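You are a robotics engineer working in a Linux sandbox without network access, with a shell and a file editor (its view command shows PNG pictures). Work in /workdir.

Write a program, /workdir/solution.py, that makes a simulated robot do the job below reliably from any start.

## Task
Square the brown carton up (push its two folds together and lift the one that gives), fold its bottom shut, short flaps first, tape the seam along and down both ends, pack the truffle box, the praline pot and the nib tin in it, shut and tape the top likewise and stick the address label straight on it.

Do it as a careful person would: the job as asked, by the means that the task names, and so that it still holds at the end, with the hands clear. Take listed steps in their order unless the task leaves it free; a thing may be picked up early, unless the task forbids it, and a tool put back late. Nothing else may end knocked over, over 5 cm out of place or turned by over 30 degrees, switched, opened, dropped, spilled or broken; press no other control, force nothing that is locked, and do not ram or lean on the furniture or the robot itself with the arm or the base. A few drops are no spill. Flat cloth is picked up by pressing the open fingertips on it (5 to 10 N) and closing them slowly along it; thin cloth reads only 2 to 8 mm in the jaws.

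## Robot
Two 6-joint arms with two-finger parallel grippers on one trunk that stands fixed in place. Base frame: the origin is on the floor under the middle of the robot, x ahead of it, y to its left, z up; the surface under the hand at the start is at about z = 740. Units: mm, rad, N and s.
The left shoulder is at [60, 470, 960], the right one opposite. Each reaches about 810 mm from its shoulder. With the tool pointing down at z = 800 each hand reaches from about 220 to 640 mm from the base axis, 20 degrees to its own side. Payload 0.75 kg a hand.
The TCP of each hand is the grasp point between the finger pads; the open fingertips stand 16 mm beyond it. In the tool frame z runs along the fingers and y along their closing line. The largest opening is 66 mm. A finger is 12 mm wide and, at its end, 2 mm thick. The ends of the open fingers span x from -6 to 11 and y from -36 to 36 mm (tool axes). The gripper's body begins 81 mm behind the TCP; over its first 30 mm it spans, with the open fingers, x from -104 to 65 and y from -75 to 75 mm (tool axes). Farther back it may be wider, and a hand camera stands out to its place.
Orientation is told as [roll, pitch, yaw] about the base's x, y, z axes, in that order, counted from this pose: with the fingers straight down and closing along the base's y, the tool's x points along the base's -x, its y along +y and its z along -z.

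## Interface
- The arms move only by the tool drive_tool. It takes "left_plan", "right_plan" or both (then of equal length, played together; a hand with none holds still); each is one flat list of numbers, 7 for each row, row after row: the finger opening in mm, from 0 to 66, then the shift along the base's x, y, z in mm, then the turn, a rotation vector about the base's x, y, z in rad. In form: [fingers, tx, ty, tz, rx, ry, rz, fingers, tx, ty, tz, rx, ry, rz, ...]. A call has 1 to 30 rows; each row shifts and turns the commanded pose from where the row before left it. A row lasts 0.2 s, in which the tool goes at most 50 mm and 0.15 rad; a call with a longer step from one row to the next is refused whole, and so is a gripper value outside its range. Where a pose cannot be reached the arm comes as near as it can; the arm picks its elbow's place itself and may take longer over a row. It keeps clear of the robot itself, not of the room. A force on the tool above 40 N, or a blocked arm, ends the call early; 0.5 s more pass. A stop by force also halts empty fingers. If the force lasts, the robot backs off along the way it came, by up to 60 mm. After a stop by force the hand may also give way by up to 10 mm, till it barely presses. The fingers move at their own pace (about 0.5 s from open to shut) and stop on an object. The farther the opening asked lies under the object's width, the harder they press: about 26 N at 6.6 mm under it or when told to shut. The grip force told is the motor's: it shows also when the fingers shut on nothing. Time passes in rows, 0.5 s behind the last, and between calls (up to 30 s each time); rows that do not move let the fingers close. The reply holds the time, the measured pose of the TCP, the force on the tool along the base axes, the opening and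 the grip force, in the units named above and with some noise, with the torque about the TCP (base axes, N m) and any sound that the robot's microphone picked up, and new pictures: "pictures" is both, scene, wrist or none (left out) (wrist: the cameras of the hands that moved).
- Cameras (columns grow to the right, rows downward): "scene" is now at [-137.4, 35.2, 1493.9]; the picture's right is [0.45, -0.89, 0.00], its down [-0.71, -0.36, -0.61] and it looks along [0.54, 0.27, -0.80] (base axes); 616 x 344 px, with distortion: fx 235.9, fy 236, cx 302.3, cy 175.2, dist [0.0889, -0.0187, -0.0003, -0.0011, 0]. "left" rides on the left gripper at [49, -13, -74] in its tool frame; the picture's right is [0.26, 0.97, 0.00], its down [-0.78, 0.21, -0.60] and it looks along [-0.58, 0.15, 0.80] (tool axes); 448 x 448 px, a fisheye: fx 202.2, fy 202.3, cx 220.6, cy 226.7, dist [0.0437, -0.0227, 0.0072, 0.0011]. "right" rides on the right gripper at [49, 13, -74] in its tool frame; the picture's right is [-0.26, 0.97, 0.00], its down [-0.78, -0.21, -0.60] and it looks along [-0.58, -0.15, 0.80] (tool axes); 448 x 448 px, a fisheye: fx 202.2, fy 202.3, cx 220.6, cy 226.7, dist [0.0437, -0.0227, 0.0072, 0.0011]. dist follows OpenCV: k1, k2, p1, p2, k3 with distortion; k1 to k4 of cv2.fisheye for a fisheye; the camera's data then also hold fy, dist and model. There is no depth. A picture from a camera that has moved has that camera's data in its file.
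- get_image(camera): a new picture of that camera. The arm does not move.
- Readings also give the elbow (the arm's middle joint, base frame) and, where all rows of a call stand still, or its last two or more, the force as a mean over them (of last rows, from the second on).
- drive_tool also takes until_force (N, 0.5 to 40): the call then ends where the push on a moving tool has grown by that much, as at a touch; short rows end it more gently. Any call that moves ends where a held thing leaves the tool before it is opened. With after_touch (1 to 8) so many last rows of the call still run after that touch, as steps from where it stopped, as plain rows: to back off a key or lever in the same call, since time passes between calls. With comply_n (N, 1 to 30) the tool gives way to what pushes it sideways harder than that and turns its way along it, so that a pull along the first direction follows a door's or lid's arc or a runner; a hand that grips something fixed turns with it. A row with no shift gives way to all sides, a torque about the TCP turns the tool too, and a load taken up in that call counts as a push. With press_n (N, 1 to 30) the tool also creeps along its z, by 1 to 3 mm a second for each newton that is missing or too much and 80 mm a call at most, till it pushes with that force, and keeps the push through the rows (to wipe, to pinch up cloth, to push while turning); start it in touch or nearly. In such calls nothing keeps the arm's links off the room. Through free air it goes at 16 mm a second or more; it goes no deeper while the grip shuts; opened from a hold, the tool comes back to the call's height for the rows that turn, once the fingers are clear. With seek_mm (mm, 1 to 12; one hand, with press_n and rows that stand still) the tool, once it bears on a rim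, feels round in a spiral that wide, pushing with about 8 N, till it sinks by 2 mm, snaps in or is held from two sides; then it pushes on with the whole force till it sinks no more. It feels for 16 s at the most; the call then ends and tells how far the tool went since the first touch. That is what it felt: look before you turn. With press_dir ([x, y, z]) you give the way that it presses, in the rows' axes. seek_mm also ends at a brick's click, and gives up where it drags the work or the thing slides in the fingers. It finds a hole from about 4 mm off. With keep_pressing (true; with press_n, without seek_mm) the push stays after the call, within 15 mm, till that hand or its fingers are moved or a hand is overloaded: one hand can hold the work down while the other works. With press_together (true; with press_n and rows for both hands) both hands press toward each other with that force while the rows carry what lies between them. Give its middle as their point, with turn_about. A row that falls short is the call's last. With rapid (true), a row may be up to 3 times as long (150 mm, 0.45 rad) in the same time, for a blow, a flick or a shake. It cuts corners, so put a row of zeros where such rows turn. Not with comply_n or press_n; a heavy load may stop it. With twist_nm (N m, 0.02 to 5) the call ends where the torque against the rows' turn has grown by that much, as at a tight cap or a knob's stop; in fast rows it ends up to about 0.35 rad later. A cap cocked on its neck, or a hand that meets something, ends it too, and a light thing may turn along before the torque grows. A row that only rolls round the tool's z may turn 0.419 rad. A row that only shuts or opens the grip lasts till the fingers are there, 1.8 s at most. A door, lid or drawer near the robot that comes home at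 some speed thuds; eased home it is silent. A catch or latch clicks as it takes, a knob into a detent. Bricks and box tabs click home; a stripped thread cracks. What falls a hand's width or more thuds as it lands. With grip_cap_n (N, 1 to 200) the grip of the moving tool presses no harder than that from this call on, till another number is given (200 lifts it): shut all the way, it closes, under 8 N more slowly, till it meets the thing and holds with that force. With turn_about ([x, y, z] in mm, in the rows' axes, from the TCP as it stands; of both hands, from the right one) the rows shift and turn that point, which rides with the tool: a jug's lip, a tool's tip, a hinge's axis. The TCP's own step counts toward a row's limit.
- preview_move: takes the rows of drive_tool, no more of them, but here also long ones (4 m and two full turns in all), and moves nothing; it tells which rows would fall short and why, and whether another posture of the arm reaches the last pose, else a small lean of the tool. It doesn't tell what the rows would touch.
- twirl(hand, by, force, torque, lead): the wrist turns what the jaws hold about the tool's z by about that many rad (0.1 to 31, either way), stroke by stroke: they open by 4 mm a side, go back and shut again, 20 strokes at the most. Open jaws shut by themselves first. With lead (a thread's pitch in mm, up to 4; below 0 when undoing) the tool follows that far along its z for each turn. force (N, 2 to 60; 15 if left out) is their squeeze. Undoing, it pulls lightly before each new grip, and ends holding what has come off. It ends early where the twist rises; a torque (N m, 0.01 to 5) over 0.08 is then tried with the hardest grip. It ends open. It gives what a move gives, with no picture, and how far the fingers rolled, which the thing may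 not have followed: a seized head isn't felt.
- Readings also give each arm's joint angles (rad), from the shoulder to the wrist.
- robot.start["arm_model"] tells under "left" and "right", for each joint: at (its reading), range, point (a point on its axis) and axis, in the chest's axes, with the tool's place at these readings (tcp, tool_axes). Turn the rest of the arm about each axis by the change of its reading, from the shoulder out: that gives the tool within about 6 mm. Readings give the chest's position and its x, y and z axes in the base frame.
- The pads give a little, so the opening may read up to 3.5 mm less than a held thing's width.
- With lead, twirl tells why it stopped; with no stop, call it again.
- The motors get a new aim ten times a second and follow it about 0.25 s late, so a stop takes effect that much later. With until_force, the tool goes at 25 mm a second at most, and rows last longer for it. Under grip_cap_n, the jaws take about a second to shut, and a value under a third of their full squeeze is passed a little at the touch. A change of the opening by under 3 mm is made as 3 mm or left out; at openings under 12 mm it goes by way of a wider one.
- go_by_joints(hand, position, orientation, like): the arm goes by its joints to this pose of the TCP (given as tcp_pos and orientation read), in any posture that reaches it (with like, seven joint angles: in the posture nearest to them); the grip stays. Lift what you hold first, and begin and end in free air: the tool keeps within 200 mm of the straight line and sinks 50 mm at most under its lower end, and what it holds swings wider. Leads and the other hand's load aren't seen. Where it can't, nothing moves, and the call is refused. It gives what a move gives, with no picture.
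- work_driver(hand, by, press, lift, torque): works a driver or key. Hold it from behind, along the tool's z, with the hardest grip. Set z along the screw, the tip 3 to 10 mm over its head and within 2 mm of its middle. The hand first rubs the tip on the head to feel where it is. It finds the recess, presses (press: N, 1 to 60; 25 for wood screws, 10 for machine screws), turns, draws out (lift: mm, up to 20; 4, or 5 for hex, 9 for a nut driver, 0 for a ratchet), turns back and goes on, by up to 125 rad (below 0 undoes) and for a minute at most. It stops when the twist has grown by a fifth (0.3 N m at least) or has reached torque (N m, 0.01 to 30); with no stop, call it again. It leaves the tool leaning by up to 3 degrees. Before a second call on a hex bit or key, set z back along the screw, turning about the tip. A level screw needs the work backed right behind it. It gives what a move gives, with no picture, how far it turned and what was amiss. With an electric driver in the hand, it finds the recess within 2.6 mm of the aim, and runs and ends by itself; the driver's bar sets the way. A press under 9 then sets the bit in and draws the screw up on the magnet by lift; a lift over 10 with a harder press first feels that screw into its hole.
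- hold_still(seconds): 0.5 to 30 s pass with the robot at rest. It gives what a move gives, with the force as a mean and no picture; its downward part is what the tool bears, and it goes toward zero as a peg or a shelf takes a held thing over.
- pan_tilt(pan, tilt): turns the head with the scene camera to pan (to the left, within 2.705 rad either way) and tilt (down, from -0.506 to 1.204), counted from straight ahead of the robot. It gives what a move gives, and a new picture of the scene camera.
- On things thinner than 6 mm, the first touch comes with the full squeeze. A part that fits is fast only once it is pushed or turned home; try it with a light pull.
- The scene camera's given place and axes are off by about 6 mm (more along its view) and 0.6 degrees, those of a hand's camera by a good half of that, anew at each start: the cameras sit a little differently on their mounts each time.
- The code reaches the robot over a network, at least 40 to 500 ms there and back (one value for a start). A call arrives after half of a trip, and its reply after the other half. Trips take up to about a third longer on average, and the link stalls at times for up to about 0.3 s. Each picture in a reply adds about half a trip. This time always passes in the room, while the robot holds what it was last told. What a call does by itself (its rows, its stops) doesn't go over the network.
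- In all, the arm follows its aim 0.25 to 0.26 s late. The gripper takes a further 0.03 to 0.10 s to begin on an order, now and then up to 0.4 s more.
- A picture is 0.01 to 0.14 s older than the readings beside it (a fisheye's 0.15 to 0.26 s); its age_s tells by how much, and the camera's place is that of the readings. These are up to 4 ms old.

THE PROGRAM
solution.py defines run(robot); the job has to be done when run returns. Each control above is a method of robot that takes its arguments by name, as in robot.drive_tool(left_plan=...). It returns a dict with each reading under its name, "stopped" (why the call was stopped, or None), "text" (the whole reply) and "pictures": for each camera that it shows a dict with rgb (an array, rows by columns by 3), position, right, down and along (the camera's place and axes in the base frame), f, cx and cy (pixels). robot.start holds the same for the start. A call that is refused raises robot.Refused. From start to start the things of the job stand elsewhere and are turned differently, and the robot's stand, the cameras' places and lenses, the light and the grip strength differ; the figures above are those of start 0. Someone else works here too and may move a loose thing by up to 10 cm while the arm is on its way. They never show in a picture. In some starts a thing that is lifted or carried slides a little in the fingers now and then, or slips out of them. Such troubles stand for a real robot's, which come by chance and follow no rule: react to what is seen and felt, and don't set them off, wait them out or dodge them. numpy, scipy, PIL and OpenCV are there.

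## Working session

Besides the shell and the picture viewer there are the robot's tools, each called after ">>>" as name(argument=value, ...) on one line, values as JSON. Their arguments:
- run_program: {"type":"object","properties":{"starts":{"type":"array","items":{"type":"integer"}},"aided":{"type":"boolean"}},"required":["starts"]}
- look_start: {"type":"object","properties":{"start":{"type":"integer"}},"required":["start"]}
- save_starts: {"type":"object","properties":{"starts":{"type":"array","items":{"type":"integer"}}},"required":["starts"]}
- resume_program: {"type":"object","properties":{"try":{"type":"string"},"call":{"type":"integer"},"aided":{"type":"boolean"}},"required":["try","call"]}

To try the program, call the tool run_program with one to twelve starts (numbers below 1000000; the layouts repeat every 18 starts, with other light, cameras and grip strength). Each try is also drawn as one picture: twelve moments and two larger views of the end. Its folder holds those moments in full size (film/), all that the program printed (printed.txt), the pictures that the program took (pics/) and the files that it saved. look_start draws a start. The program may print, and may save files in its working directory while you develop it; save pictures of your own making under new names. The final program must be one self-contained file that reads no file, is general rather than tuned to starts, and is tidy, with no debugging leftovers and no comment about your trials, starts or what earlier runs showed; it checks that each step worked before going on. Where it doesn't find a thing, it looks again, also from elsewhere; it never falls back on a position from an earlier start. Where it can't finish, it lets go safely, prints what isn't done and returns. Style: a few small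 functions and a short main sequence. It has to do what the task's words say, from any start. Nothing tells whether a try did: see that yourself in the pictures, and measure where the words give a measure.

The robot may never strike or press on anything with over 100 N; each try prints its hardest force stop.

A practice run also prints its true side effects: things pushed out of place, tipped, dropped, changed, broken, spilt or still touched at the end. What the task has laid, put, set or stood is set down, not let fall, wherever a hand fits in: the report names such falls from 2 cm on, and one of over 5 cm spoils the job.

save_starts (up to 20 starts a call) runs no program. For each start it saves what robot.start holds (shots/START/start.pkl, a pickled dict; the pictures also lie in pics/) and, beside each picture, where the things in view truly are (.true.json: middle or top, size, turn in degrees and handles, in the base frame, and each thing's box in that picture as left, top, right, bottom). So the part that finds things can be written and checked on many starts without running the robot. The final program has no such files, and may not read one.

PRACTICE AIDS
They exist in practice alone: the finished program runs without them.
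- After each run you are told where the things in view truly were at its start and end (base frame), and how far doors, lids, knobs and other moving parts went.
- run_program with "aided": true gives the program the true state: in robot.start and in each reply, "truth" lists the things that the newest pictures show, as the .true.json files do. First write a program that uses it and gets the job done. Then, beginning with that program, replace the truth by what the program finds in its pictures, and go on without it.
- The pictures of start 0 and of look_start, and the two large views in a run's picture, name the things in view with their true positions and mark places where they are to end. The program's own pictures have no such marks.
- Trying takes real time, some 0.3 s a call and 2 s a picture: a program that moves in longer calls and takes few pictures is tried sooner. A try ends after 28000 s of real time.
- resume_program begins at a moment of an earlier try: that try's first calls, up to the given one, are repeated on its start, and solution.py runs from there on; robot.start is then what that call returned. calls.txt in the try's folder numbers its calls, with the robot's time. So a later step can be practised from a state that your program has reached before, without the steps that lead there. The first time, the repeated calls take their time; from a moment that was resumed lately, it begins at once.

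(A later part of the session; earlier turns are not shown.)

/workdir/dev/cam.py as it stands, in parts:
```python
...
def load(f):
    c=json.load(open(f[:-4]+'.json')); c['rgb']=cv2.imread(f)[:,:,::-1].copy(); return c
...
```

```bash
cd /workdir; cut -c1-190 $(ls -d runs/*|tail -1)/log.txt | grep -v taken | tail -n +11; S=260 N=6 W=100 C=[400,-150,860] python3 dev/show.py - scene
```

```text
10  t25  L [420  46 755] e[ 0.  -0.1  5.8] 0.6d F[-10  12  12] w66.0 | 
11 squeeze t27  R [ 417 -333  761] e[  5.2 -10.8  -0.9] 1.1d F[-4 -7  4] w66.0 | lw=2 ltf=0 lbf=0 bw=178 ftf=0 btf=0 fbf=0 bbf=0
12 a55 t33  R [ 419 -269  882] e[ 5.7 -4.5  4.2] 1.3d F[ 1 -2 -4] w66.0 | lw=55 ltf=0 lbf=0 bw=125 rbf=-0 ftf=0 btf=0 bbf=0 fbf=0
    L [433.16  52.78 754.89] [-5.3 10.4 10.6]
13 a58 t35  L [425  47 756] e[ 4.3  7.2 -5.9] 1.0d F[10 -7 -5] w66.0 R [ 418 -277  885] e[ 4.8 -3.4  3.4] 1.1d F[ 6  0 -2] w66.0 | lw=53 ltf=0 lbf=0 bw=127 rbf=-0 ftf=0 btf=0 fbf=0 bbf=0
    box [ 411. -109.  808.] a [ 0.01  1.   -0.02] c [ 1.   -0.01 -0.02] th 53 n10 e1.2
14 a60 t38  L [425 -22 758] e[ 6.2  7.4 -3.4] 1.0d F[-8 13  1] w66.0 R [ 415 -343  889] e[ 3.6 -3.7  4.8] 0.9d F[ 5  0 -3] w66.0 | lw=55 ltf=0 lbf=0 bw=125 rbf=-0 ftf=0 btf=0 bbf=0 fbf=0
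    box [ 412. -177.  811.] a [ 0.02  1.   -0.02] c [ 1.   -0.02 -0.02] th 55 n10 e1.2
15 a75 t40  L [425 -49 756] e[ 6.7  5.9 -3.9] 0.8d F[10 -8 -5] w65.8 R [ 416 -339  900] e[ 4.9 -6.5  4.1] 1.0d F[ 1 -3 -4] w66.0 | lw=72 ltf=0 lbf=0 bw=108 rbf=-0 btf=0 ftf=0 bbf=0 fbf=0
    box [ 411. -190.  817.] a [0.03 1.   0.01] c [ 1.   -0.03 -0.01] th 72 n10 e1.7
16 a90 t42  L [431 -67 756] e[13.3 10.1 -1.5] 1.2d F[0 5 4] w66.0 R [ 420 -324  909] e[ 8.4 -5.4 10.2] 2.0d F[-3 -4  5] w65.8 | lw=87 rw=87 ltf=0 lbf=0 bw=93 rbf=-0 btf=0 ftf=0 bbf=0 fbf=0
    box [ 415. -193.  822.] a [0.05 1.   0.03] c [ 1.   -0.05  0.  ] th 87 n11 e1.9
17 a102 t44  L [435 -79 756] e[17.7 11.8 -0.3] 1.8d F[-5 12  4] w66.0 R [ 422 -300  908] e[10.1  2.4 14.9] 2.7d F[-2 -2 15] w65.8 | lw=101 ltf=0 lbf=0 bw=79 rbf=-0 btf=0 ftf=0 bbf=0 fbf=0
    box [ 418. -188.  822.] a [0.07 1.   0.03] c [ 1.   -0.07 -0.  ] th 101 n10 e1.5
18  t47  R [ 415 -373  903] e[ 4.3 -1.1  5.5] 1.3d F[ 5 -1 -1] w66.0 | lw=75 rw=75 ltf=0 lbf=0 bw=105 rbf=-0 btf=0 ftf=0 bbf=0 fbf=0
19  t49  L [422 -60 762] e[ 3.6 -0.2 -2.5] 0.7d F[ 6 -9 -7] w66.0 R [ 409 -396  967] e[-1.1  0.7 -0.4] 0.4d F[ 1  0 -3] w66.0 | 
20  t51  L [420 -19 927] e[ 1.2 -0.1 -1. ] 0.5d F[ 0  0 -5] w66.0 | 
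21  t54  L [ 332  198 1007] e[ 1.7 -1.7  7.4] 1.3d F[ 5 -5  2] w66.0 | 
22 look scene  bw=139 btf=0 bbf=0 rbf=-0 lw=41 ftf=0 fbf=0 ltf=0 lbf=0
    box [ 409. -262.  793.] a [ 0.03  1.   -0.  ] c [ 1.   -0.03  0.  ] th 41 n10 e1.7
Traceback (most recent call last):
  File "solution.py", line 134, in run
    try: main(b)
         ~~~~^^^
  File "solution.py", line 209, in main
    opening(b);stand(b)
               ~~~~~^^^
  File "solution.py", line 193, in stand
    b.go(right=(P+d*40+Z*150,D,36),joints=True);say(b.R.q)
    ~~~~^^^^^^^^^^^^^^^^^^^^^^^^^^^^^^^^^^^^^^^
  File "solution.py", line 114, in go
    if bad: raise RuntimeError('limits %s %s'%(tag,bad))
            ^^^^^^^^^^^^^^^^^^^^^^^^^^^^^^^^^^^^^^^^^^^^
RuntimeError: limits  {'right': array([ 1.22, -0.07,  2.75, -1.86,  1.43,  1.14])}
```

View /tmp/m.png

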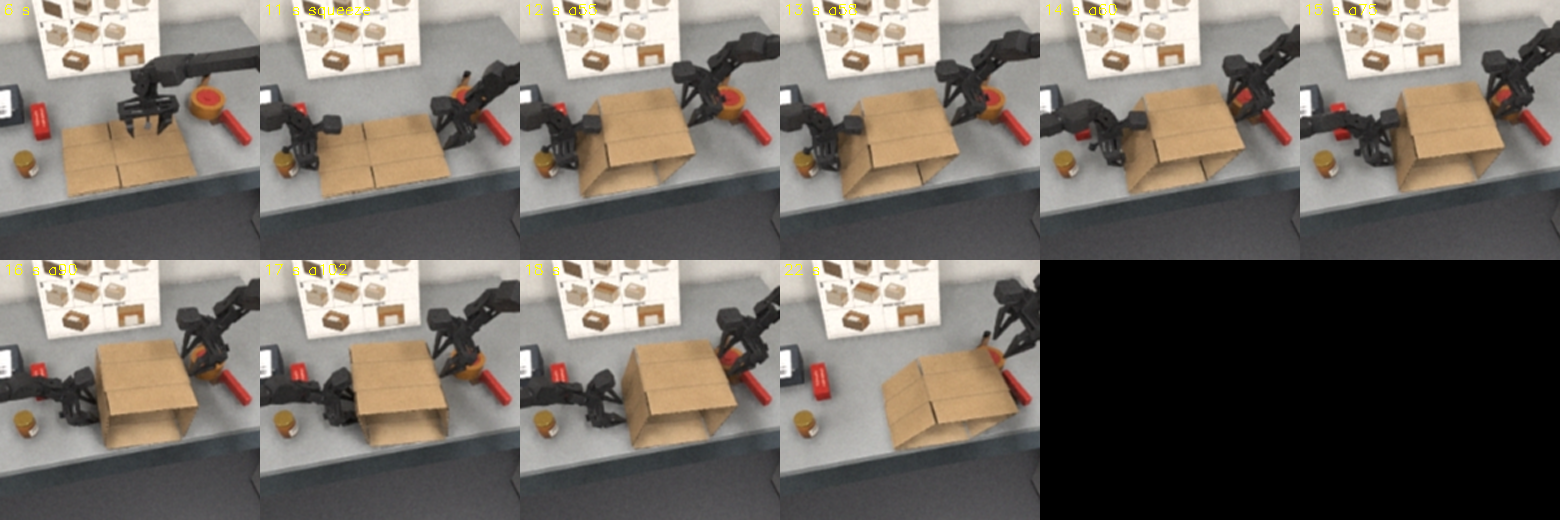

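```bash
cd /workdir; ls dev runs; cat dev/lib1.py
```

```text
dev:
box1.py
cam.py
dry.py
e1.py
e2.py
e3.py
e4.py
e5.py
e6.py
e7.py
e8.py
e9.py
fit0.py
fit1.py
layouts.py
lib0.py
lib1.py
mk.sh
mont.py
plot.py
pnp0.py
servo0.py
servo1.py
show.py
tc.py
zl.py

runs:
002_start1
003_start0
004_start0
005_start0
005_start16
006_start0
007_start0
008_start0
009_start0
010_start0
011_start0
012_start0
013_start0
014_start0
015_start0
016_start0
017_start0
018_start0
019_start0
020_start0
import numpy as np, cv2, json, pickle
from scipy.spatial.transform import Rotation as Rot
np.set_printoptions(precision=2,suppress=True,linewidth=200)
R0=np.diag([-1.,1,-1])
A=lambda *v:np.array(v,float)
X,Y,Z=np.eye(3)
rad=np.radians
def rv(v): return Rot.from_rotvec(v).as_matrix()
def lg(R): return Rot.from_matrix(R).as_rotvec()
def Rx(a): c,s=np.cos(a),np.sin(a); return np.array([[1,0,0],[0,c,-s],[0,s,c]])
def Ry(a): c,s=np.cos(a),np.sin(a); return np.array([[c,0,s],[0,1,0],[-s,0,c]])
def Rz(a): c,s=np.cos(a),np.sin(a); return np.array([[c,-s,0],[s,c,0],[0,0,1]])
def rpy(r,p,y): return Rz(y)@Ry(p)@Rx(r)@R0
def to_rpy(R): return Rot.from_matrix(R@R0).as_euler('xyz')
def unit(v): v=np.array(v,float); return v/np.linalg.norm(v)
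def frame(z,y=None,x=None):
    z=unit(z)
    if y is None: y=np.cross(z,x)
    y=np.array(y,float);y=unit(y-z*(y@z))
    return np.c_[np.cross(y,z),y,z]
def lean(az,tilt,roll=0):
    "tool pointing down, tipped by tilt toward azimuth az (deg); roll 0: closing line level, hand camera underneath"
    return Rz(rad(az))@Ry(-rad(tilt))@R0@Rz(rad(roll))
SG={'left':-1,'right':1}
UP,BEND,FORE,HAND=305.9,0.1961,300.,200.
LO=A(-3.054,-1.815,0.25,-3.054,-1.832,-3.054);HI=A(3.054,1.2217,3.106,3.054,2.199,3.054)
def sh(h): return A(60,-470*SG[h],960)
def fk(h,q):
    s=SG[h];B=Rz(s*q[0])
    e=sh(h)+(B@Ry(q[1]+BEND))[:,2]*UP; F=B@Ry(q[1]+q[2]); w=e+F[:,2]*FORE
    R=F@Rz(s*q[3])@Ry(q[4])@Rz(s*q[5])
    return w+R[:,2]*HAND,R,e,w
def wrap(a): return (a+np.pi)%(2*np.pi)-np.pi
def ik(h,p,R,near=None):
    s=SG[h];w=np.array(p,float)-R[:,2]*HAND-sh(h);d=np.linalg.norm(w)
    az=np.arctan2(w[1],w[0]);el=np.arccos(w[2]/d);d=min(d,UP+FORE-.01)
    q2=el-np.arccos((UP**2+d*d-FORE**2)/(2*UP*d))-BEND
    q3=np.pi-np.arccos((UP**2+FORE**2-d*d)/(2*UP*FORE))+BEND
    M=(Rz(az)@Ry(q2+q3)).T@R
    a,b,c=np.arctan2(M[1,2],M[0,2]),np.arccos(np.clip(M[2,2],-1,1)),np.arctan2(M[2,1],-M[2,0])
    Q=[A(s*az,q2,q3,s*a,b,s*c),A(s*az,q2,q3,wrap(s*a+np.pi),-b,wrap(s*c+np.pi))]
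    if near is None: return Q[0]
    return min((near+wrap(q-near) for q in Q),key=lambda q:abs(q-near).sum())
def margin(q): return float(np.min(np.minimum(q-LO,HI-q)))
def qof(r,h): return np.delete(np.array(r[h+'_joint angles'],float),2)
def levers(q):
    a,b=np.sin(q[1]+BEND),np.sin(q[1]+q[2]);cb=np.cos(q[1]+q[2])
    t=np.sin(q[4])*np.cos(q[3])*cb+np.cos(q[4])*b
    return a,b,t,-np.sin(q[4])*np.sin(q[3])*b,np.cos(q[4])*np.cos(q[3])*b+np.sin(q[4])*cb
def flex(q):
    a,b,t,r,w=levers(q); return A(0,-7.3*a-3.6*b-2.6*t,-8*b+3.4*t,-3*r,-3*w,0)/1000
def sag(q):
    a,b,t,r,w=levers(q); return A(0,a+17.5*b+1.2*t,10.2*b+10*t,9*r,0,0)/1000
FRIC=A(1.5,13,5,3,3,3)/1000
CAL0={'right':A(0.0201,0.0204,-0.009,-0.0836,0.0182,-0.0175),'left':A(0.0064,0.0199,-0.0009,0.0169,-0.044,0.0422)}
LOG=open('log.txt','w') if __name__!='lib1' else None
def say(*a): print(*a,file=LOG,flush=True)
class Arm:
    def __init__(s,h,r,off):
        s.h=h;s.off=off;s.dir=np.zeros(6);s.w=float(r[h+'_width']);s.read(r);s.sync()
    def read(s,r):
        h=s.h;s.qr=ik(h,r[h+'_tcp_pos'],rpy(*r[h+'_orientation']),qof(r,h));s.q=s.qr+s.off+flex(s.qr)
        s.p,s.R=fk(h,s.q)[:2];s.F=A(*r[h+'_ft_force']);s.M=A(*r[h+'_moment']);s.width=r[h+'_width']
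    def sync(s,measured=False):
        s.aim=s.q.copy();s.cmd=fk(s.h,s.qr if measured else s.qr-sag(s.qr)+FRIC*s.dir)[:2]
    @property
    def goal(s): return fk(s.h,s.aim)[:2]
    def row(s,q):
        s.dir=np.clip(s.dir+(q-s.aim)/.003,-1,1);s.aim=q
        p,R=fk(s.h,q-s.off-flex(q)-sag(q)+FRIC*s.dir)[:2]
        d=np.r_[p-s.cmd[0],lg(R@s.cmd[1].T)];d/=max(1,np.linalg.norm(d[:3])/49.5,np.linalg.norm(d[3:])/.149)
        s.cmd=(s.cmd[0]+d[:3],rv(d[3:])@s.cmd[1]);return [s.w,*d]
def truth_line(r):
    T={t['name'].replace('brown carton','bc'):t for t in r.get('truth') or []};o=[]
    for n,t in T.items():
        if 'now' in t: o.append('%s=%.0f'%(''.join(w[0] for w in n.split()[1:]),t['now']))
    for n in WATCH:
        if n in T: t=T[n];o.append('%s %s y%.0f t%s'%(n,np.array(t.get('centre',t.get('top'))).astype(int),t['yaw'],t.get('tilt','')))
    return ' '.join(o)
WATCH=['bc','bc inside']
class Bot:
    def __init__(s,robot,cal=CAL0):
        s.r=robot;s.last=dict(robot.start);s.log=[s.last];s.T={}
        s.arm={h:Arm(h,robot.start,cal[h]) for h in SG};s.L,s.R=s.arm['left'],s.arm['right'];s.n0=0
        for t in robot.start.get('truth') or []: s.T[t['name']]=t
    def keep(s,r):
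        r=dict(r);s.last=r;s.log.append(r)
        for h,a in s.arm.items():
            if h+'_tcp_pos' in r: a.read(r);r['q_'+h]=a.q
        for t in r.get('truth') or []: s.T[t['name']]=t
        for l in r['text'].split('\n'):
            if not l.startswith(('left_','right_','time_s','chest','head pan','stops so','left joints','right joints','pictures')) and l: say('   >>',l[:230])
        return r
    def save(s): pickle.dump(s.log,open('log.pkl','wb'))
    def look(s,cam='scene',tag=''):
        s.keep(s.r.get_image(camera=cam));s.last['tag']=tag;say(len(s.log)-1,'look',cam,tag,truth_line(s.last));return s.last
    def go(s,v=30,wr=0.11,hold=0,tag='',joints=False,free=True,**kw):
        "targets: (p,R[,width]) or a list of them"
        tg={h:kw.pop(h) for h in SG if h in kw};tg={h:t if isinstance(t,list) else [t] for h,t in tg.items()}
        rows={h:[] for h in tg};bad={}
        for k in range(len(next(iter(tg.values())))):
            seg={};n=1
            for h,t in tg.items():
                a=s.arm[h];p0,Ra=a.goal;dp=np.array(t[k][0],float)-p0;dr=lg(t[k][1]@Ra.T)
                if len(t[k])>2: a.w=t[k][2]
                seg[h]=(p0,Ra,dp,dr,a.aim.copy(),ik(h,t[k][0],t[k][1]));n=max(n,int(np.ceil(max(np.linalg.norm(dp)/v,np.linalg.norm(dr)/wr)-1e-6)))
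                if joints: n=max(n,int(np.ceil(np.linalg.norm(seg[h][5]-a.aim)/wr)))
            for h,(p0,Ra,dp,dr,qa,qb) in seg.items():
                a=s.arm[h]
                for i in range(1,n+1):
                    q=qa+(qb-qa)*i/n if joints else ik(h,p0+dp*i/n,rv(dr*i/n)@Ra,a.aim)
                    if margin(q-a.off)<0 or q[2]>2.75: bad[h]=q
                    rows[h].append(a.row(q))
        if bad: raise RuntimeError('limits %s %s'%(tag,bad))
        for h in tg: rows[h]+=[[s.arm[h].w]+[0]*6]*hold
        N=len(rows[h])
        for i in range(0,N,30):
            k=dict(kw)
            if i+30<N: k.pop('pictures',None)
            r=s.keep(s.r.drive_tool(**{h+'_plan':[float(x) for r in rows[h][i:i+30] for x in r] for h in tg},**k));r['tag']=tag
            cut=r['stopped'] or 'out of reach' in r['text']
            if cut: break
        o=''
        for h in tg:
            a=s.arm[h];p,R=a.goal
            o+=' %s %s e%s %.1fd F%s w%.1f'%(h[0].upper(),np.round(a.p).astype(int),np.round(a.p-p,1),np.degrees(np.linalg.norm(lg(a.R@R.T))),np.round(a.F).astype(int),a.width)
            if cut or 'press_n' in kw: a.sync(True)
            elif free is True or free==h: a.cmd=(a.cmd[0]+.8*(a.p-p),rv(.6*lg(a.R@R.T))@a.cmd[1])
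        say(len(s.log)-1,tag,'t%.0f'%r['time_s'],o,'|',truth_line(r) if kw.get('pictures') else '');return r
    def grip(s,h,w,n=4,**kw): return s.go(**{h:(*s.arm[h].goal,w)},hold=n-1,**kw)
    def rel(s,h,d,**kw): p,R=s.arm[h].goal;return s.go(**{h:(p+d,R)},**kw)
def run(robot):
    b=Bot(robot)
    try: main(b)
    except Exception:
        import traceback;say(traceback.format_exc())
    b.save()
```

```bash
cd /workdir; cat dev/box1.py; echo ------; cat dev/e9.py; echo -----; cat dev/mk.sh; cat dev/show.py; cat dev/dry.py
```

```text
def tip(p,R,*w): return (np.array(p,float)-16*R[:,2],R,*w)
SIDES=('left','right','front','back')
class Box:
    "origin in the middle; axes: toward left wall, toward back wall, toward the top"
    def __init__(s,p,R,th): s.p,s.R,s.th=np.array(p,float),R,th
    def wall(s,n):
        "middle, outward normal, direction along the crease, half width (own axes)"
        d=A(-np.cos(s.th),np.sin(s.th),0);m=A(d[1],-d[0],0)
        return {'left':(110*X+2*m,m,d,75),'right':(-110*X-2*m,-m,-d,75),'front':(-75*d-2*Y,-Y,X,110),'back':(75*d+2*Y,Y,-X,110)}[n]
    def hinge(s,n,end):
        "pivot, open direction, inward direction, axis (base frame); end -1 bottom, +1 top"
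        c,m,e,_=s.wall(n);return s.p+s.R@(c+Z*end*(44 if n in('left','right') else 48)),s.R[:,2]*end,-s.R@m,s.R@e
    def at(s,*v): return s.p+s.R@A(*v)
def truebox(r):
    T={t['name'][13:]:t for t in r['truth'] if t['name'].startswith('brown carton')}
    th=[T[n+' wall']['now'] if n!='back' else 180-T['back wall']['now'] for n in('left','right','back') if n+' wall' in T]
    B=Box(A(0,0,0),np.eye(3),rad(np.mean(th)) if th else np.pi/2);P=[];Q=[]
    for n in SIDES:
        for e,w in((-1,' bottom flap'),(1,' top flap')):
            if n+w in T: P.append(B.hinge(n,e)[0]);Q.append(T[n+w]['pivot'])
        w=n+' wall' if n!='front' else ''
        if w in T: P.append(B.wall(n)[0]);Q.append(T[w]['centre'])
    P,Q=np.array(P),np.array(Q);R,e=Rot.align_vectors(Q-Q.mean(0),P-P.mean(0));B.R=R.as_matrix();B.p=Q.mean(0)-B.R@P.mean(0)
    say('    box',B.p.round(),'a',B.R[:,0],'c',B.R[:,2],'th %.0f n%d e%.1f'%(np.degrees(B.th),len(P),e));return B
def onflap(H,r,a,off=6,s=0):
    P,d,n,e=H;a=rad(a);return P+(d*np.cos(a)+n*np.sin(a))*r+(d*np.sin(a)-n*np.cos(a))*off+e*s
WATCH[:]=[]
------
def flat(b):
    B=truebox(b.look());return B,B.at(*B.wall('front')[0])*A(1,1,0)+Z*744,unit(B.R[:,0]*A(1,1,0))
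def opening(b):
    D=lean(0,0,0)
    b.go(right=(A(470,-180,830),D,66),left=(A(330,200,950),lean(-90,10,0),66),tag='over',joints=True)
    b.go(right=(A(470,-180,775),D),v=15,hold=2)
    b.go(right=(A(470,-180,764),D),v=4,hold=2,free=False)
    b.go(right=(A(395,-205,764),D),v=10,tag='drag',free=False,hold=2)
    b.go(right=(A(395,-205,850),D))
    B,c,u=flat(b);az=np.degrees(np.arctan2(u[1],u[0]))
    RL=lambda t:lean(az-180,t,0);RR=lean(az,26,0);lf=c+u*110;rf=c-u*260
    b.go(right=tip(rf-u*20+Z*80,RR),left=tip(lf+u*15+Z*100,RL(10)),tag='near',joints=True)
    b.go(right=tip(rf-u*17+Z*12,RR),left=tip(lf+u*13+Z*12,RL(10)),v=12,hold=2)
    b.go(right=tip(rf-u*17+Z*4,RR),left=tip(lf+u*10+Z*2,RL(10)),v=4,hold=2)
    b.go(left=tip(lf+u*10-Z*11,RL(10)),v=4,hold=2,free=False)
    b.go(right=tip(rf+u*22+Z*4,RR),v=5,hold=2,pictures='scene',tag='squeeze',free=False)
    arc=lambda a:(Z*np.sin(rad(a))-u*np.cos(rad(a)))*150-u*220
    b.go(right=[tip(lf+arc(a)+u*(26-a/5)-Z*3,RR) for a in(8,16,25,40,55)],v=6,pictures='scene',tag='a55',free=False,hold=2);say('    L',b.L.p,b.L.F)
    for d,a,t in((0,58,12),(70,60,14),(100,75,32),(125,90,45),(140,102,52)):
        o=lf-u*d
        b.go(left=tip(o+u*4+Z*2,RL(t)),right=tip(o+arc(a)+u*0-Z*(3+(a-55)*.2),RR),v=6,pictures='scene',tag='a%d'%a,free=False,hold=2);truebox(b.last)
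    b.go(right=tip(o+arc(85)-u*25-Z*10,RR),v=6,hold=2,pictures='scene')
    b.go(right=tip(o+arc(85)-u*50+Z*60,RR),left=tip(o+u*35+Z*10,RL(48)),v=15,free=False)
    b.go(left=tip(o+u*80+Z*170,RL(30)),v=20)
    b.go(left=(A(330,200,1000),lean(-60,20)),joints=True)
def stand(b):
    B=truebox(b.look());P,d,n,e=B.hinge('back',-1);d=unit(d*A(1,1,0))
    D=frame(-d,y=-Z)
    b.go(right=(P+d*40+Z*150,D,36),joints=True);say(b.R.q)
    b.go(right=(P+d*110+Z*90,D))
    b.go(right=(P+d*110,D),hold=2,pictures='both')
    b.go(right=(P+d*6,D),v=12,hold=2,pictures='both')
    b.grip('right',0,pictures='both',free=False)
    b.rel('right',Z*110,v=12,pictures='both',hold=2);truebox(b.last)
    D2=rv(np.cross(-d,-Z)*np.pi/2)@D
    b.go(right=(A(400,-180,1010),D2),wr=.08,hold=2,pictures='both');truebox(b.last);say(b.R.q)
    D3=frame(-Z,y=Y)
    b.go(right=(A(400,-180,1010),D3),wr=.08,hold=2,pictures='both');truebox(b.last);say(b.R.q)
    b.go(right=(A(400,-180,935),D3),v=15,hold=2)
    b.go(right=(A(400,-180,917),D3),v=4,hold=2,pictures='both');truebox(b.last)
    b.grip('right',30,free=False)
    b.rel('right',Z*110,v=15,pictures='both');truebox(b.last)
def main(b):
    b.r.pan_tilt(pan=-0.2,tilt=0.95)
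    opening(b);stand(b)
-----
#!/bin/bash
cat /workdir/dev/lib1.py - > /workdir/solution.py
# show.py run [cam] [idx...] : montage of logged pictures (scene cropped round the work)
import sys,glob,pickle,cv2,numpy as np
sys.path.insert(0,'/workdir/dev')
from cam import proj
import os
run=sorted(glob.glob('/workdir/runs/*'+sys.argv[1]+'*'))[-1] if sys.argv[1]!='-' else sorted(glob.glob('/workdir/runs/*'))[-1]
cams=sys.argv[2].split(',') if len(sys.argv)>2 else ['scene'];idx=[int(a) for a in sys.argv[3:]]
L=pickle.load(open(run+'/log.pkl','rb'));ims=[];S=int(os.environ.get('S',390));W=int(os.environ.get('W',85))
for i,r in enumerate(L):
    if (idx and i not in idx) or (not idx and i==0): continue
    for cam in cams:
        c=(r.get('pictures') or {}).get(cam)
        if c is None: continue
        im=c['rgb'][:,:,::-1]
        if cam=='scene':
            u=proj(c,eval(os.environ.get('C','[400,-120,850]')));im=cv2.getRectSubPix(np.ascontiguousarray(im),(2*W,2*W),(float(u[0]),float(u[1])))
        im=cv2.resize(im,(S,S),interpolation=cv2.INTER_CUBIC);cv2.putText(im,'%d %s %s'%(i,cam[0],r.get('tag','')),(3,14),0,.5,(0,255,255),1);ims.append(im)
cols=min(len(ims),int(os.environ.get('N',4)))
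while len(ims)%cols: ims.append(ims[0]*0)
cv2.imwrite('/tmp/m.png',np.vstack([np.hstack(ims[i:i+cols]) for i in range(0,len(ims),cols)]))
# dry run of solution.py against an ideal robot: checks joint limits and reach
import sys,pickle,os,numpy as np
os.chdir('/tmp');sys.path.insert(0,'/workdir')
import solution as S
class Fake:
    def __init__(s):
        s.start=pickle.load(open(sorted(__import__('glob').glob('/workdir/runs/012*'))[-1]+'/log.pkl','rb'))[0];s.cur=dict(s.start);s.cur['stopped']=None;s.cur['text']=''
    def __getattr__(s,n): return lambda **k:dict(s.cur)
    def drive_tool(s,**k):
        for h in('left','right'):
            a=s.b.arm[h];q=a.aim-a.off-S.flex(a.aim);p,R=S.fk(h,q)[:2]
            if np.linalg.norm(S.fk(h,q)[3]-S.sh(h))>600: print('REACH',h,p.round())
            s.cur[h+'_tcp_pos']=p;s.cur[h+'_orientation']=S.to_rpy(R);s.cur[h+'_joint angles']=np.insert(q,2,0)
        return dict(s.cur)
f=Fake();f.b=S.Bot(f);S.LOG=sys.stdout if len(sys.argv)>1 else open(os.devnull,'w')
S.inhand=lambda b:None
S.main(f.b);print('ok')
```

```bash
cd /workdir; ls runs/020_start0 runs/020_start0/film; cat runs/020_start0/log.txt | cut -c1-260; cat runs/020_start0/calls.txt | cut -c1-150 | head -50
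```

```text
runs/020_start0:
calls.txt
film
film.png
log.pkl
log.txt
pics
printed.txt
solution.py

runs/020_start0/film:
00_0s.png
01_8s.png
02_13s.png
03_19s.png
04_25s.png
05_33s.png
06_35s.png
07_40s.png
08_42s.png
09_47s.png
10_54s.png
11_54s.png
1 over t6  L [332 199 951] e[ 1.9 -0.5  1. ] 0.9d F[ 7 -5  0] w66.0 R [ 471 -181  827] e[ 0.8 -0.6 -3.3] 0.3d F[0 0 2] w66.0 | 
2  t8  R [ 470 -180  774] e[ 0.4 -0.2 -1.4] 0.1d F[1 0 1] w66.0 | 
3  t9  R [ 471 -180  769] e[0.6 0.3 4.9] 0.2d F[-4 -5 12] w65.5 | 
4 drag t12  R [ 400 -203  769] e[5.2 1.8 4.6] 0.9d F[7 5 0] w66.0 | 
5  t13  R [ 395 -205  851] e[-0.1  0.1  0.8] 0.7d F[ 0  0 -4] w66.0 | 
   >> taken
6 look scene  bw=178 bbf=0 btf=0 fbf=0 lw=2 ftf=0 lbf=0 ltf=0
    box [ 416. -152.  746.] a [ 0.02  1.   -0.  ] c [ 1.   -0.02 -0.  ] th 2 n8 e1.5
7 near t19  L [418  51 854] e[-2.2  0.2 -5.4] 0.9d F[-8  8  0] w66.0 R [ 412 -363  840] e[0.9 1.3 1.8] 0.5d F[ 6  0 -4] w66.0 | 
8  t21  L [421  47 771] e[-0.  -1.6 -1.1] 0.5d F[ 1 -1  3] w66.0 R [ 408 -361  767] e[-2.5 -0.3 -3.7] 0.2d F[-1  0  3] w66.0 | 
9  t23  L [420  47 761] e[-0.6  1.4 -0.8] 0.5d F[-6  7  2] w66.0 R [ 409 -361  761] e[-2.   0.1 -0.9] 0.6d F[-4  0  2] w66.0 | 
10  t25  L [420  46 755] e[ 0.  -0.1  5.8] 0.6d F[-10  12  12] w66.0 | 
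11 squeeze t27  R [ 417 -333  761] e[  5.2 -10.8  -0.9] 1.1d F[-4 -7  4] w66.0 | lw=2 ltf=0 lbf=0 bw=178 ftf=0 btf=0 fbf=0 bbf=0
12 a55 t33  R [ 419 -269  882] e[ 5.7 -4.5  4.2] 1.3d F[ 1 -2 -4] w66.0 | lw=55 ltf=0 lbf=0 bw=125 rbf=-0 ftf=0 btf=0 bbf=0 fbf=0
    L [433.16  52.78 754.89] [-5.3 10.4 10.6]
13 a58 t35  L [425  47 756] e[ 4.3  7.2 -5.9] 1.0d F[10 -7 -5] w66.0 R [ 418 -277  885] e[ 4.8 -3.4  3.4] 1.1d F[ 6  0 -2] w66.0 | lw=53 ltf=0 lbf=0 bw=127 rbf=-0 ftf=0 btf=0 fbf=0 bbf=0
    box [ 411. -109.  808.] a [ 0.01  1.   -0.02] c [ 1.   -0.01 -0.02] th 53 n10 e1.2
14 a60 t38  L [425 -22 758] e[ 6.2  7.4 -3.4] 1.0d F[-8 13  1] w66.0 R [ 415 -343  889] e[ 3.6 -3.7  4.8] 0.9d F[ 5  0 -3] w66.0 | lw=55 ltf=0 lbf=0 bw=125 rbf=-0 ftf=0 btf=0 bbf=0 fbf=0
    box [ 412. -177.  811.] a [ 0.02  1.   -0.02] c [ 1.   -0.02 -0.02] th 55 n10 e1.2
15 a75 t40  L [425 -49 756] e[ 6.7  5.9 -3.9] 0.8d F[10 -8 -5] w65.8 R [ 416 -339  900] e[ 4.9 -6.5  4.1] 1.0d F[ 1 -3 -4] w66.0 | lw=72 ltf=0 lbf=0 bw=108 rbf=-0 btf=0 ftf=0 bbf=0 fbf=0
    box [ 411. -190.  817.] a [0.03 1.   0.01] c [ 1.   -0.03 -0.01] th 72 n10 e1.7
16 a90 t42  L [431 -67 756] e[13.3 10.1 -1.5] 1.2d F[0 5 4] w66.0 R [ 420 -324  909] e[ 8.4 -5.4 10.2] 2.0d F[-3 -4  5] w65.8 | lw=87 rw=87 ltf=0 lbf=0 bw=93 rbf=-0 btf=0 ftf=0 bbf=0 fbf=0
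    box [ 415. -193.  822.] a [0.05 1.   0.03] c [ 1.   -0.05  0.  ] th 87 n11 e1.9
17 a102 t44  L [435 -79 756] e[17.7 11.8 -0.3] 1.8d F[-5 12  4] w66.0 R [ 422 -300  908] e[10.1  2.4 14.9] 2.7d F[-2 -2 15] w65.8 | lw=101 ltf=0 lbf=0 bw=79 rbf=-0 btf=0 ftf=0 bbf=0 fbf=0
    box [ 418. -188.  822.] a [0.07 1.   0.03] c [ 1.   -0.07 -0.  ] th 101 n10 e1.5
18  t47  R [ 415 -373  903] e[ 4.3 -1.1  5.5] 1.3d F[ 5 -1 -1] w66.0 | lw=75 rw=75 ltf=0 lbf=0 bw=105 rbf=-0 btf=0 ftf=0 bbf=0 fbf=0
19  t49  L [422 -60 762] e[ 3.6 -0.2 -2.5] 0.7d F[ 6 -9 -7] w66.0 R [ 409 -396  967] e[-1.1  0.7 -0.4] 0.4d F[ 1  0 -3] w66.0 | 
20  t51  L [420 -19 927] e[ 1.2 -0.1 -1. ] 0.5d F[ 0  0 -5] w66.0 | 
21  t54  L [ 332  198 1007] e[ 1.7 -1.7  7.4] 1.3d F[ 5 -5  2] w66.0 | 
   >> taken
22 look scene  bw=139 btf=0 bbf=0 rbf=-0 lw=41 ftf=0 fbf=0 ltf=0 lbf=0
    box [ 409. -262.  793.] a [ 0.03  1.   -0.  ] c [ 1.   -0.03  0.  ] th 41 n10 e1.7
Traceback (most recent call last):
  File "solution.py", line 134, in run
    try: main(b)
         ~~~~^^^
  File "solution.py", line 209, in main
    opening(b);stand(b)
               ~~~~~^^^
  File "solution.py", line 193, in stand
    b.go(right=(P+d*40+Z*150,D,36),joints=True);say(b.R.q)
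    ~~~~^^^^^^^^^^^^^^^^^^^^^^^^^^^^^^^^^^^^^^^
  File "solution.py", line 114, in go
    if bad: raise RuntimeError('limits %s %s'%(tag,bad))
            ^^^^^^^^^^^^^^^^^^^^^^^^^^^^^^^^^^^^^^^^^^^^
RuntimeError: limits  {'right': array([ 1.22, -0.07,  2.75, -1.86,  1.43,  1.14])}

1 1.5 s pan_tilt
2 5.9 s drive_tool
3 7.7 s drive_tool
4 9.2 s drive_tool
5 11.8 s drive_tool
6 13.0 s drive_tool
7 13.0 s get_image
8 18.8 s drive_tool
9 21.4 s drive_tool
10 23.0 s drive_tool
11 24.7 s drive_tool
12 27.3 s drive_tool
13 33.3 s drive_tool
14 34.9 s drive_tool
15 38.3 s drive_tool
16 40.3 s drive_tool
17 42.1 s drive_tool
18 43.7 s drive_tool
19 47.1 s drive_tool
20 48.7 s drive_tool
21 51.1 s drive_tool
22 54.3 s drive_tool
23 54.3 s get_image
```

```bash
cd /workdir; python3 -c "
import json
T=json.load(open('start0/pics/000_scene.true.json')) if __import__('os').path.exists('start0/pics/000_scene.true.json') else None
import glob
print(glob.glob('shots/0/*'),glob.glob('shots/0/pics/*'))
T=json.load(open(glob.glob('shots/0/pics/*scene.true.json')[0]))
for t in (T if isinstance(T,list) else T.get('things',T)): print(t)
"
```

```text
['shots/0/start.pkl', 'shots/0/pics'] ['shots/0/pics/000_scene.png', 'shots/0/pics/000_left.json', 'shots/0/pics/000_left.png', 'shots/0/pics/000_scene.json', 'shots/0/pics/000_scene.true.json', 'shots/0/pics/000_right.true.json', 'shots/0/pics/000_right.png', 'shots/0/pics/000_left.true.json', 'shots/0/pics/000_right.json']
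{'name': 'truffle box', 'centre': [578.0, 88.0, 757.0], 'size': [130.0, 45.0, 34.0], 'yaw': 3.0, 'tilt': 0, 'foot_top_z': [740.0, 774.0], 'box': [357, 142, 377, 172]}
{'name': 'brown carton inside', 'top': [438.0, -55.0, 818.0], 'size': [208.0, 138.0], 'yaw': -90.0}
{'name': 'praline pot', 'centre': [405.0, 134.0, 773.0], 'size': [54.0, 54.0, 67.0], 'yaw': 6.0, 'tilt': 0, 'foot_top_z': [740.0, 807.0], 'box': [334, 170, 351, 191]}
{'name': 'nib tin', 'centre': [380.0, 346.0, 776.0], 'size': [56.0, 56.0, 72.0], 'yaw': 5.0, 'tilt': 0, 'foot_top_z': [740.0, 812.0], 'box': [281, 153, 296, 176]}
{'name': 'address label', 'centre': [615.0, 200.0, 815.0], 'size': [76.0, 114.0, 0.0], 'yaw': -90.0, 'tilt': 0, 'foot_top_z': [814.0, 816.0], 'box': [333, 121, 360, 144]}
{'name': 'brown carton left bottom flap', 'centre': [398.0, -20.0, 748.0], 'handles': [[368.0, -44.0, 749.0]], 'moves': 'turns', 'axis': [0.0, -1.0, 0.03], 'pivot': [436.0, -20.0, 748.0], 'now': 0.0, 'shut_open': [90.0, 0.0], 'box': [358, 186, 404, 218]}
{'name': 'brown carton front bottom flap', 'centre': [394.0, -55.0, 742.0], 'handles': [[364.0, -19.0, 742.0]], 'moves': 'turns', 'axis': [0.0, 1.0, 0.0], 'pivot': [432.0, -55.0, 742.0], 'now': 0.0, 'shut_open': [90.0, 0.0], 'box': [358, 202, 420, 229]}
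{'name': 'brown carton back bottom flap', 'centre': [394.0, -205.0, 751.0], 'handles': [[364.0, -241.0, 751.0]], 'moves': 'turns', 'axis': [0.0, -1.0, 0.0], 'pivot': [432.0, -205.0, 751.0], 'now': 0.0, 'shut_open': [90.0, 0.0], 'box': [400, 202, 475, 248]}
{'name': 'brown carton left wall', 'centre': [480.0, -20.0, 748.0], 'moves': 'turns', 'axis': [-1.0, 0.0, 0.0], 'pivot': [480.0, -95.0, 749.0], 'now': 2.0, 'shut_open': [90.0, 0.0], 'box': [363, 170, 410, 201]}
{'name': 'brown carton back wall', 'centre': [480.0, -205.0, 751.0], 'moves': 'turns', 'axis': [-1.0, 0.0, 0.0], 'pivot': [480.0, -315.0, 749.0], 'now': 178.0, 'shut_open': [90.0, 0.0], 'box': [404, 182, 478, 229]}
{'name': 'brown carton left top flap', 'centre': [562.0, -20.0, 748.0], 'handles': [[592.0, -20.0, 748.0]], 'moves': 'turns', 'axis': [0.0, 1.0, -0.03], 'pivot': [524.0, -20.0, 748.0], 'now': 0.0, 'shut_open': [90.0, 0.0], 'box': [371, 157, 413, 182]}
{'name': 'brown carton front top flap', 'centre': [566.0, -55.0, 742.0], 'handles': [[596.0, -55.0, 742.0]], 'moves': 'turns', 'axis': [0.0, -1.0, 0.0], 'pivot': [528.0, -55.0, 742.0], 'now': 0.0, 'shut_open': [90.0, 0.0], 'box': [409, 170, 414, 182]}
```

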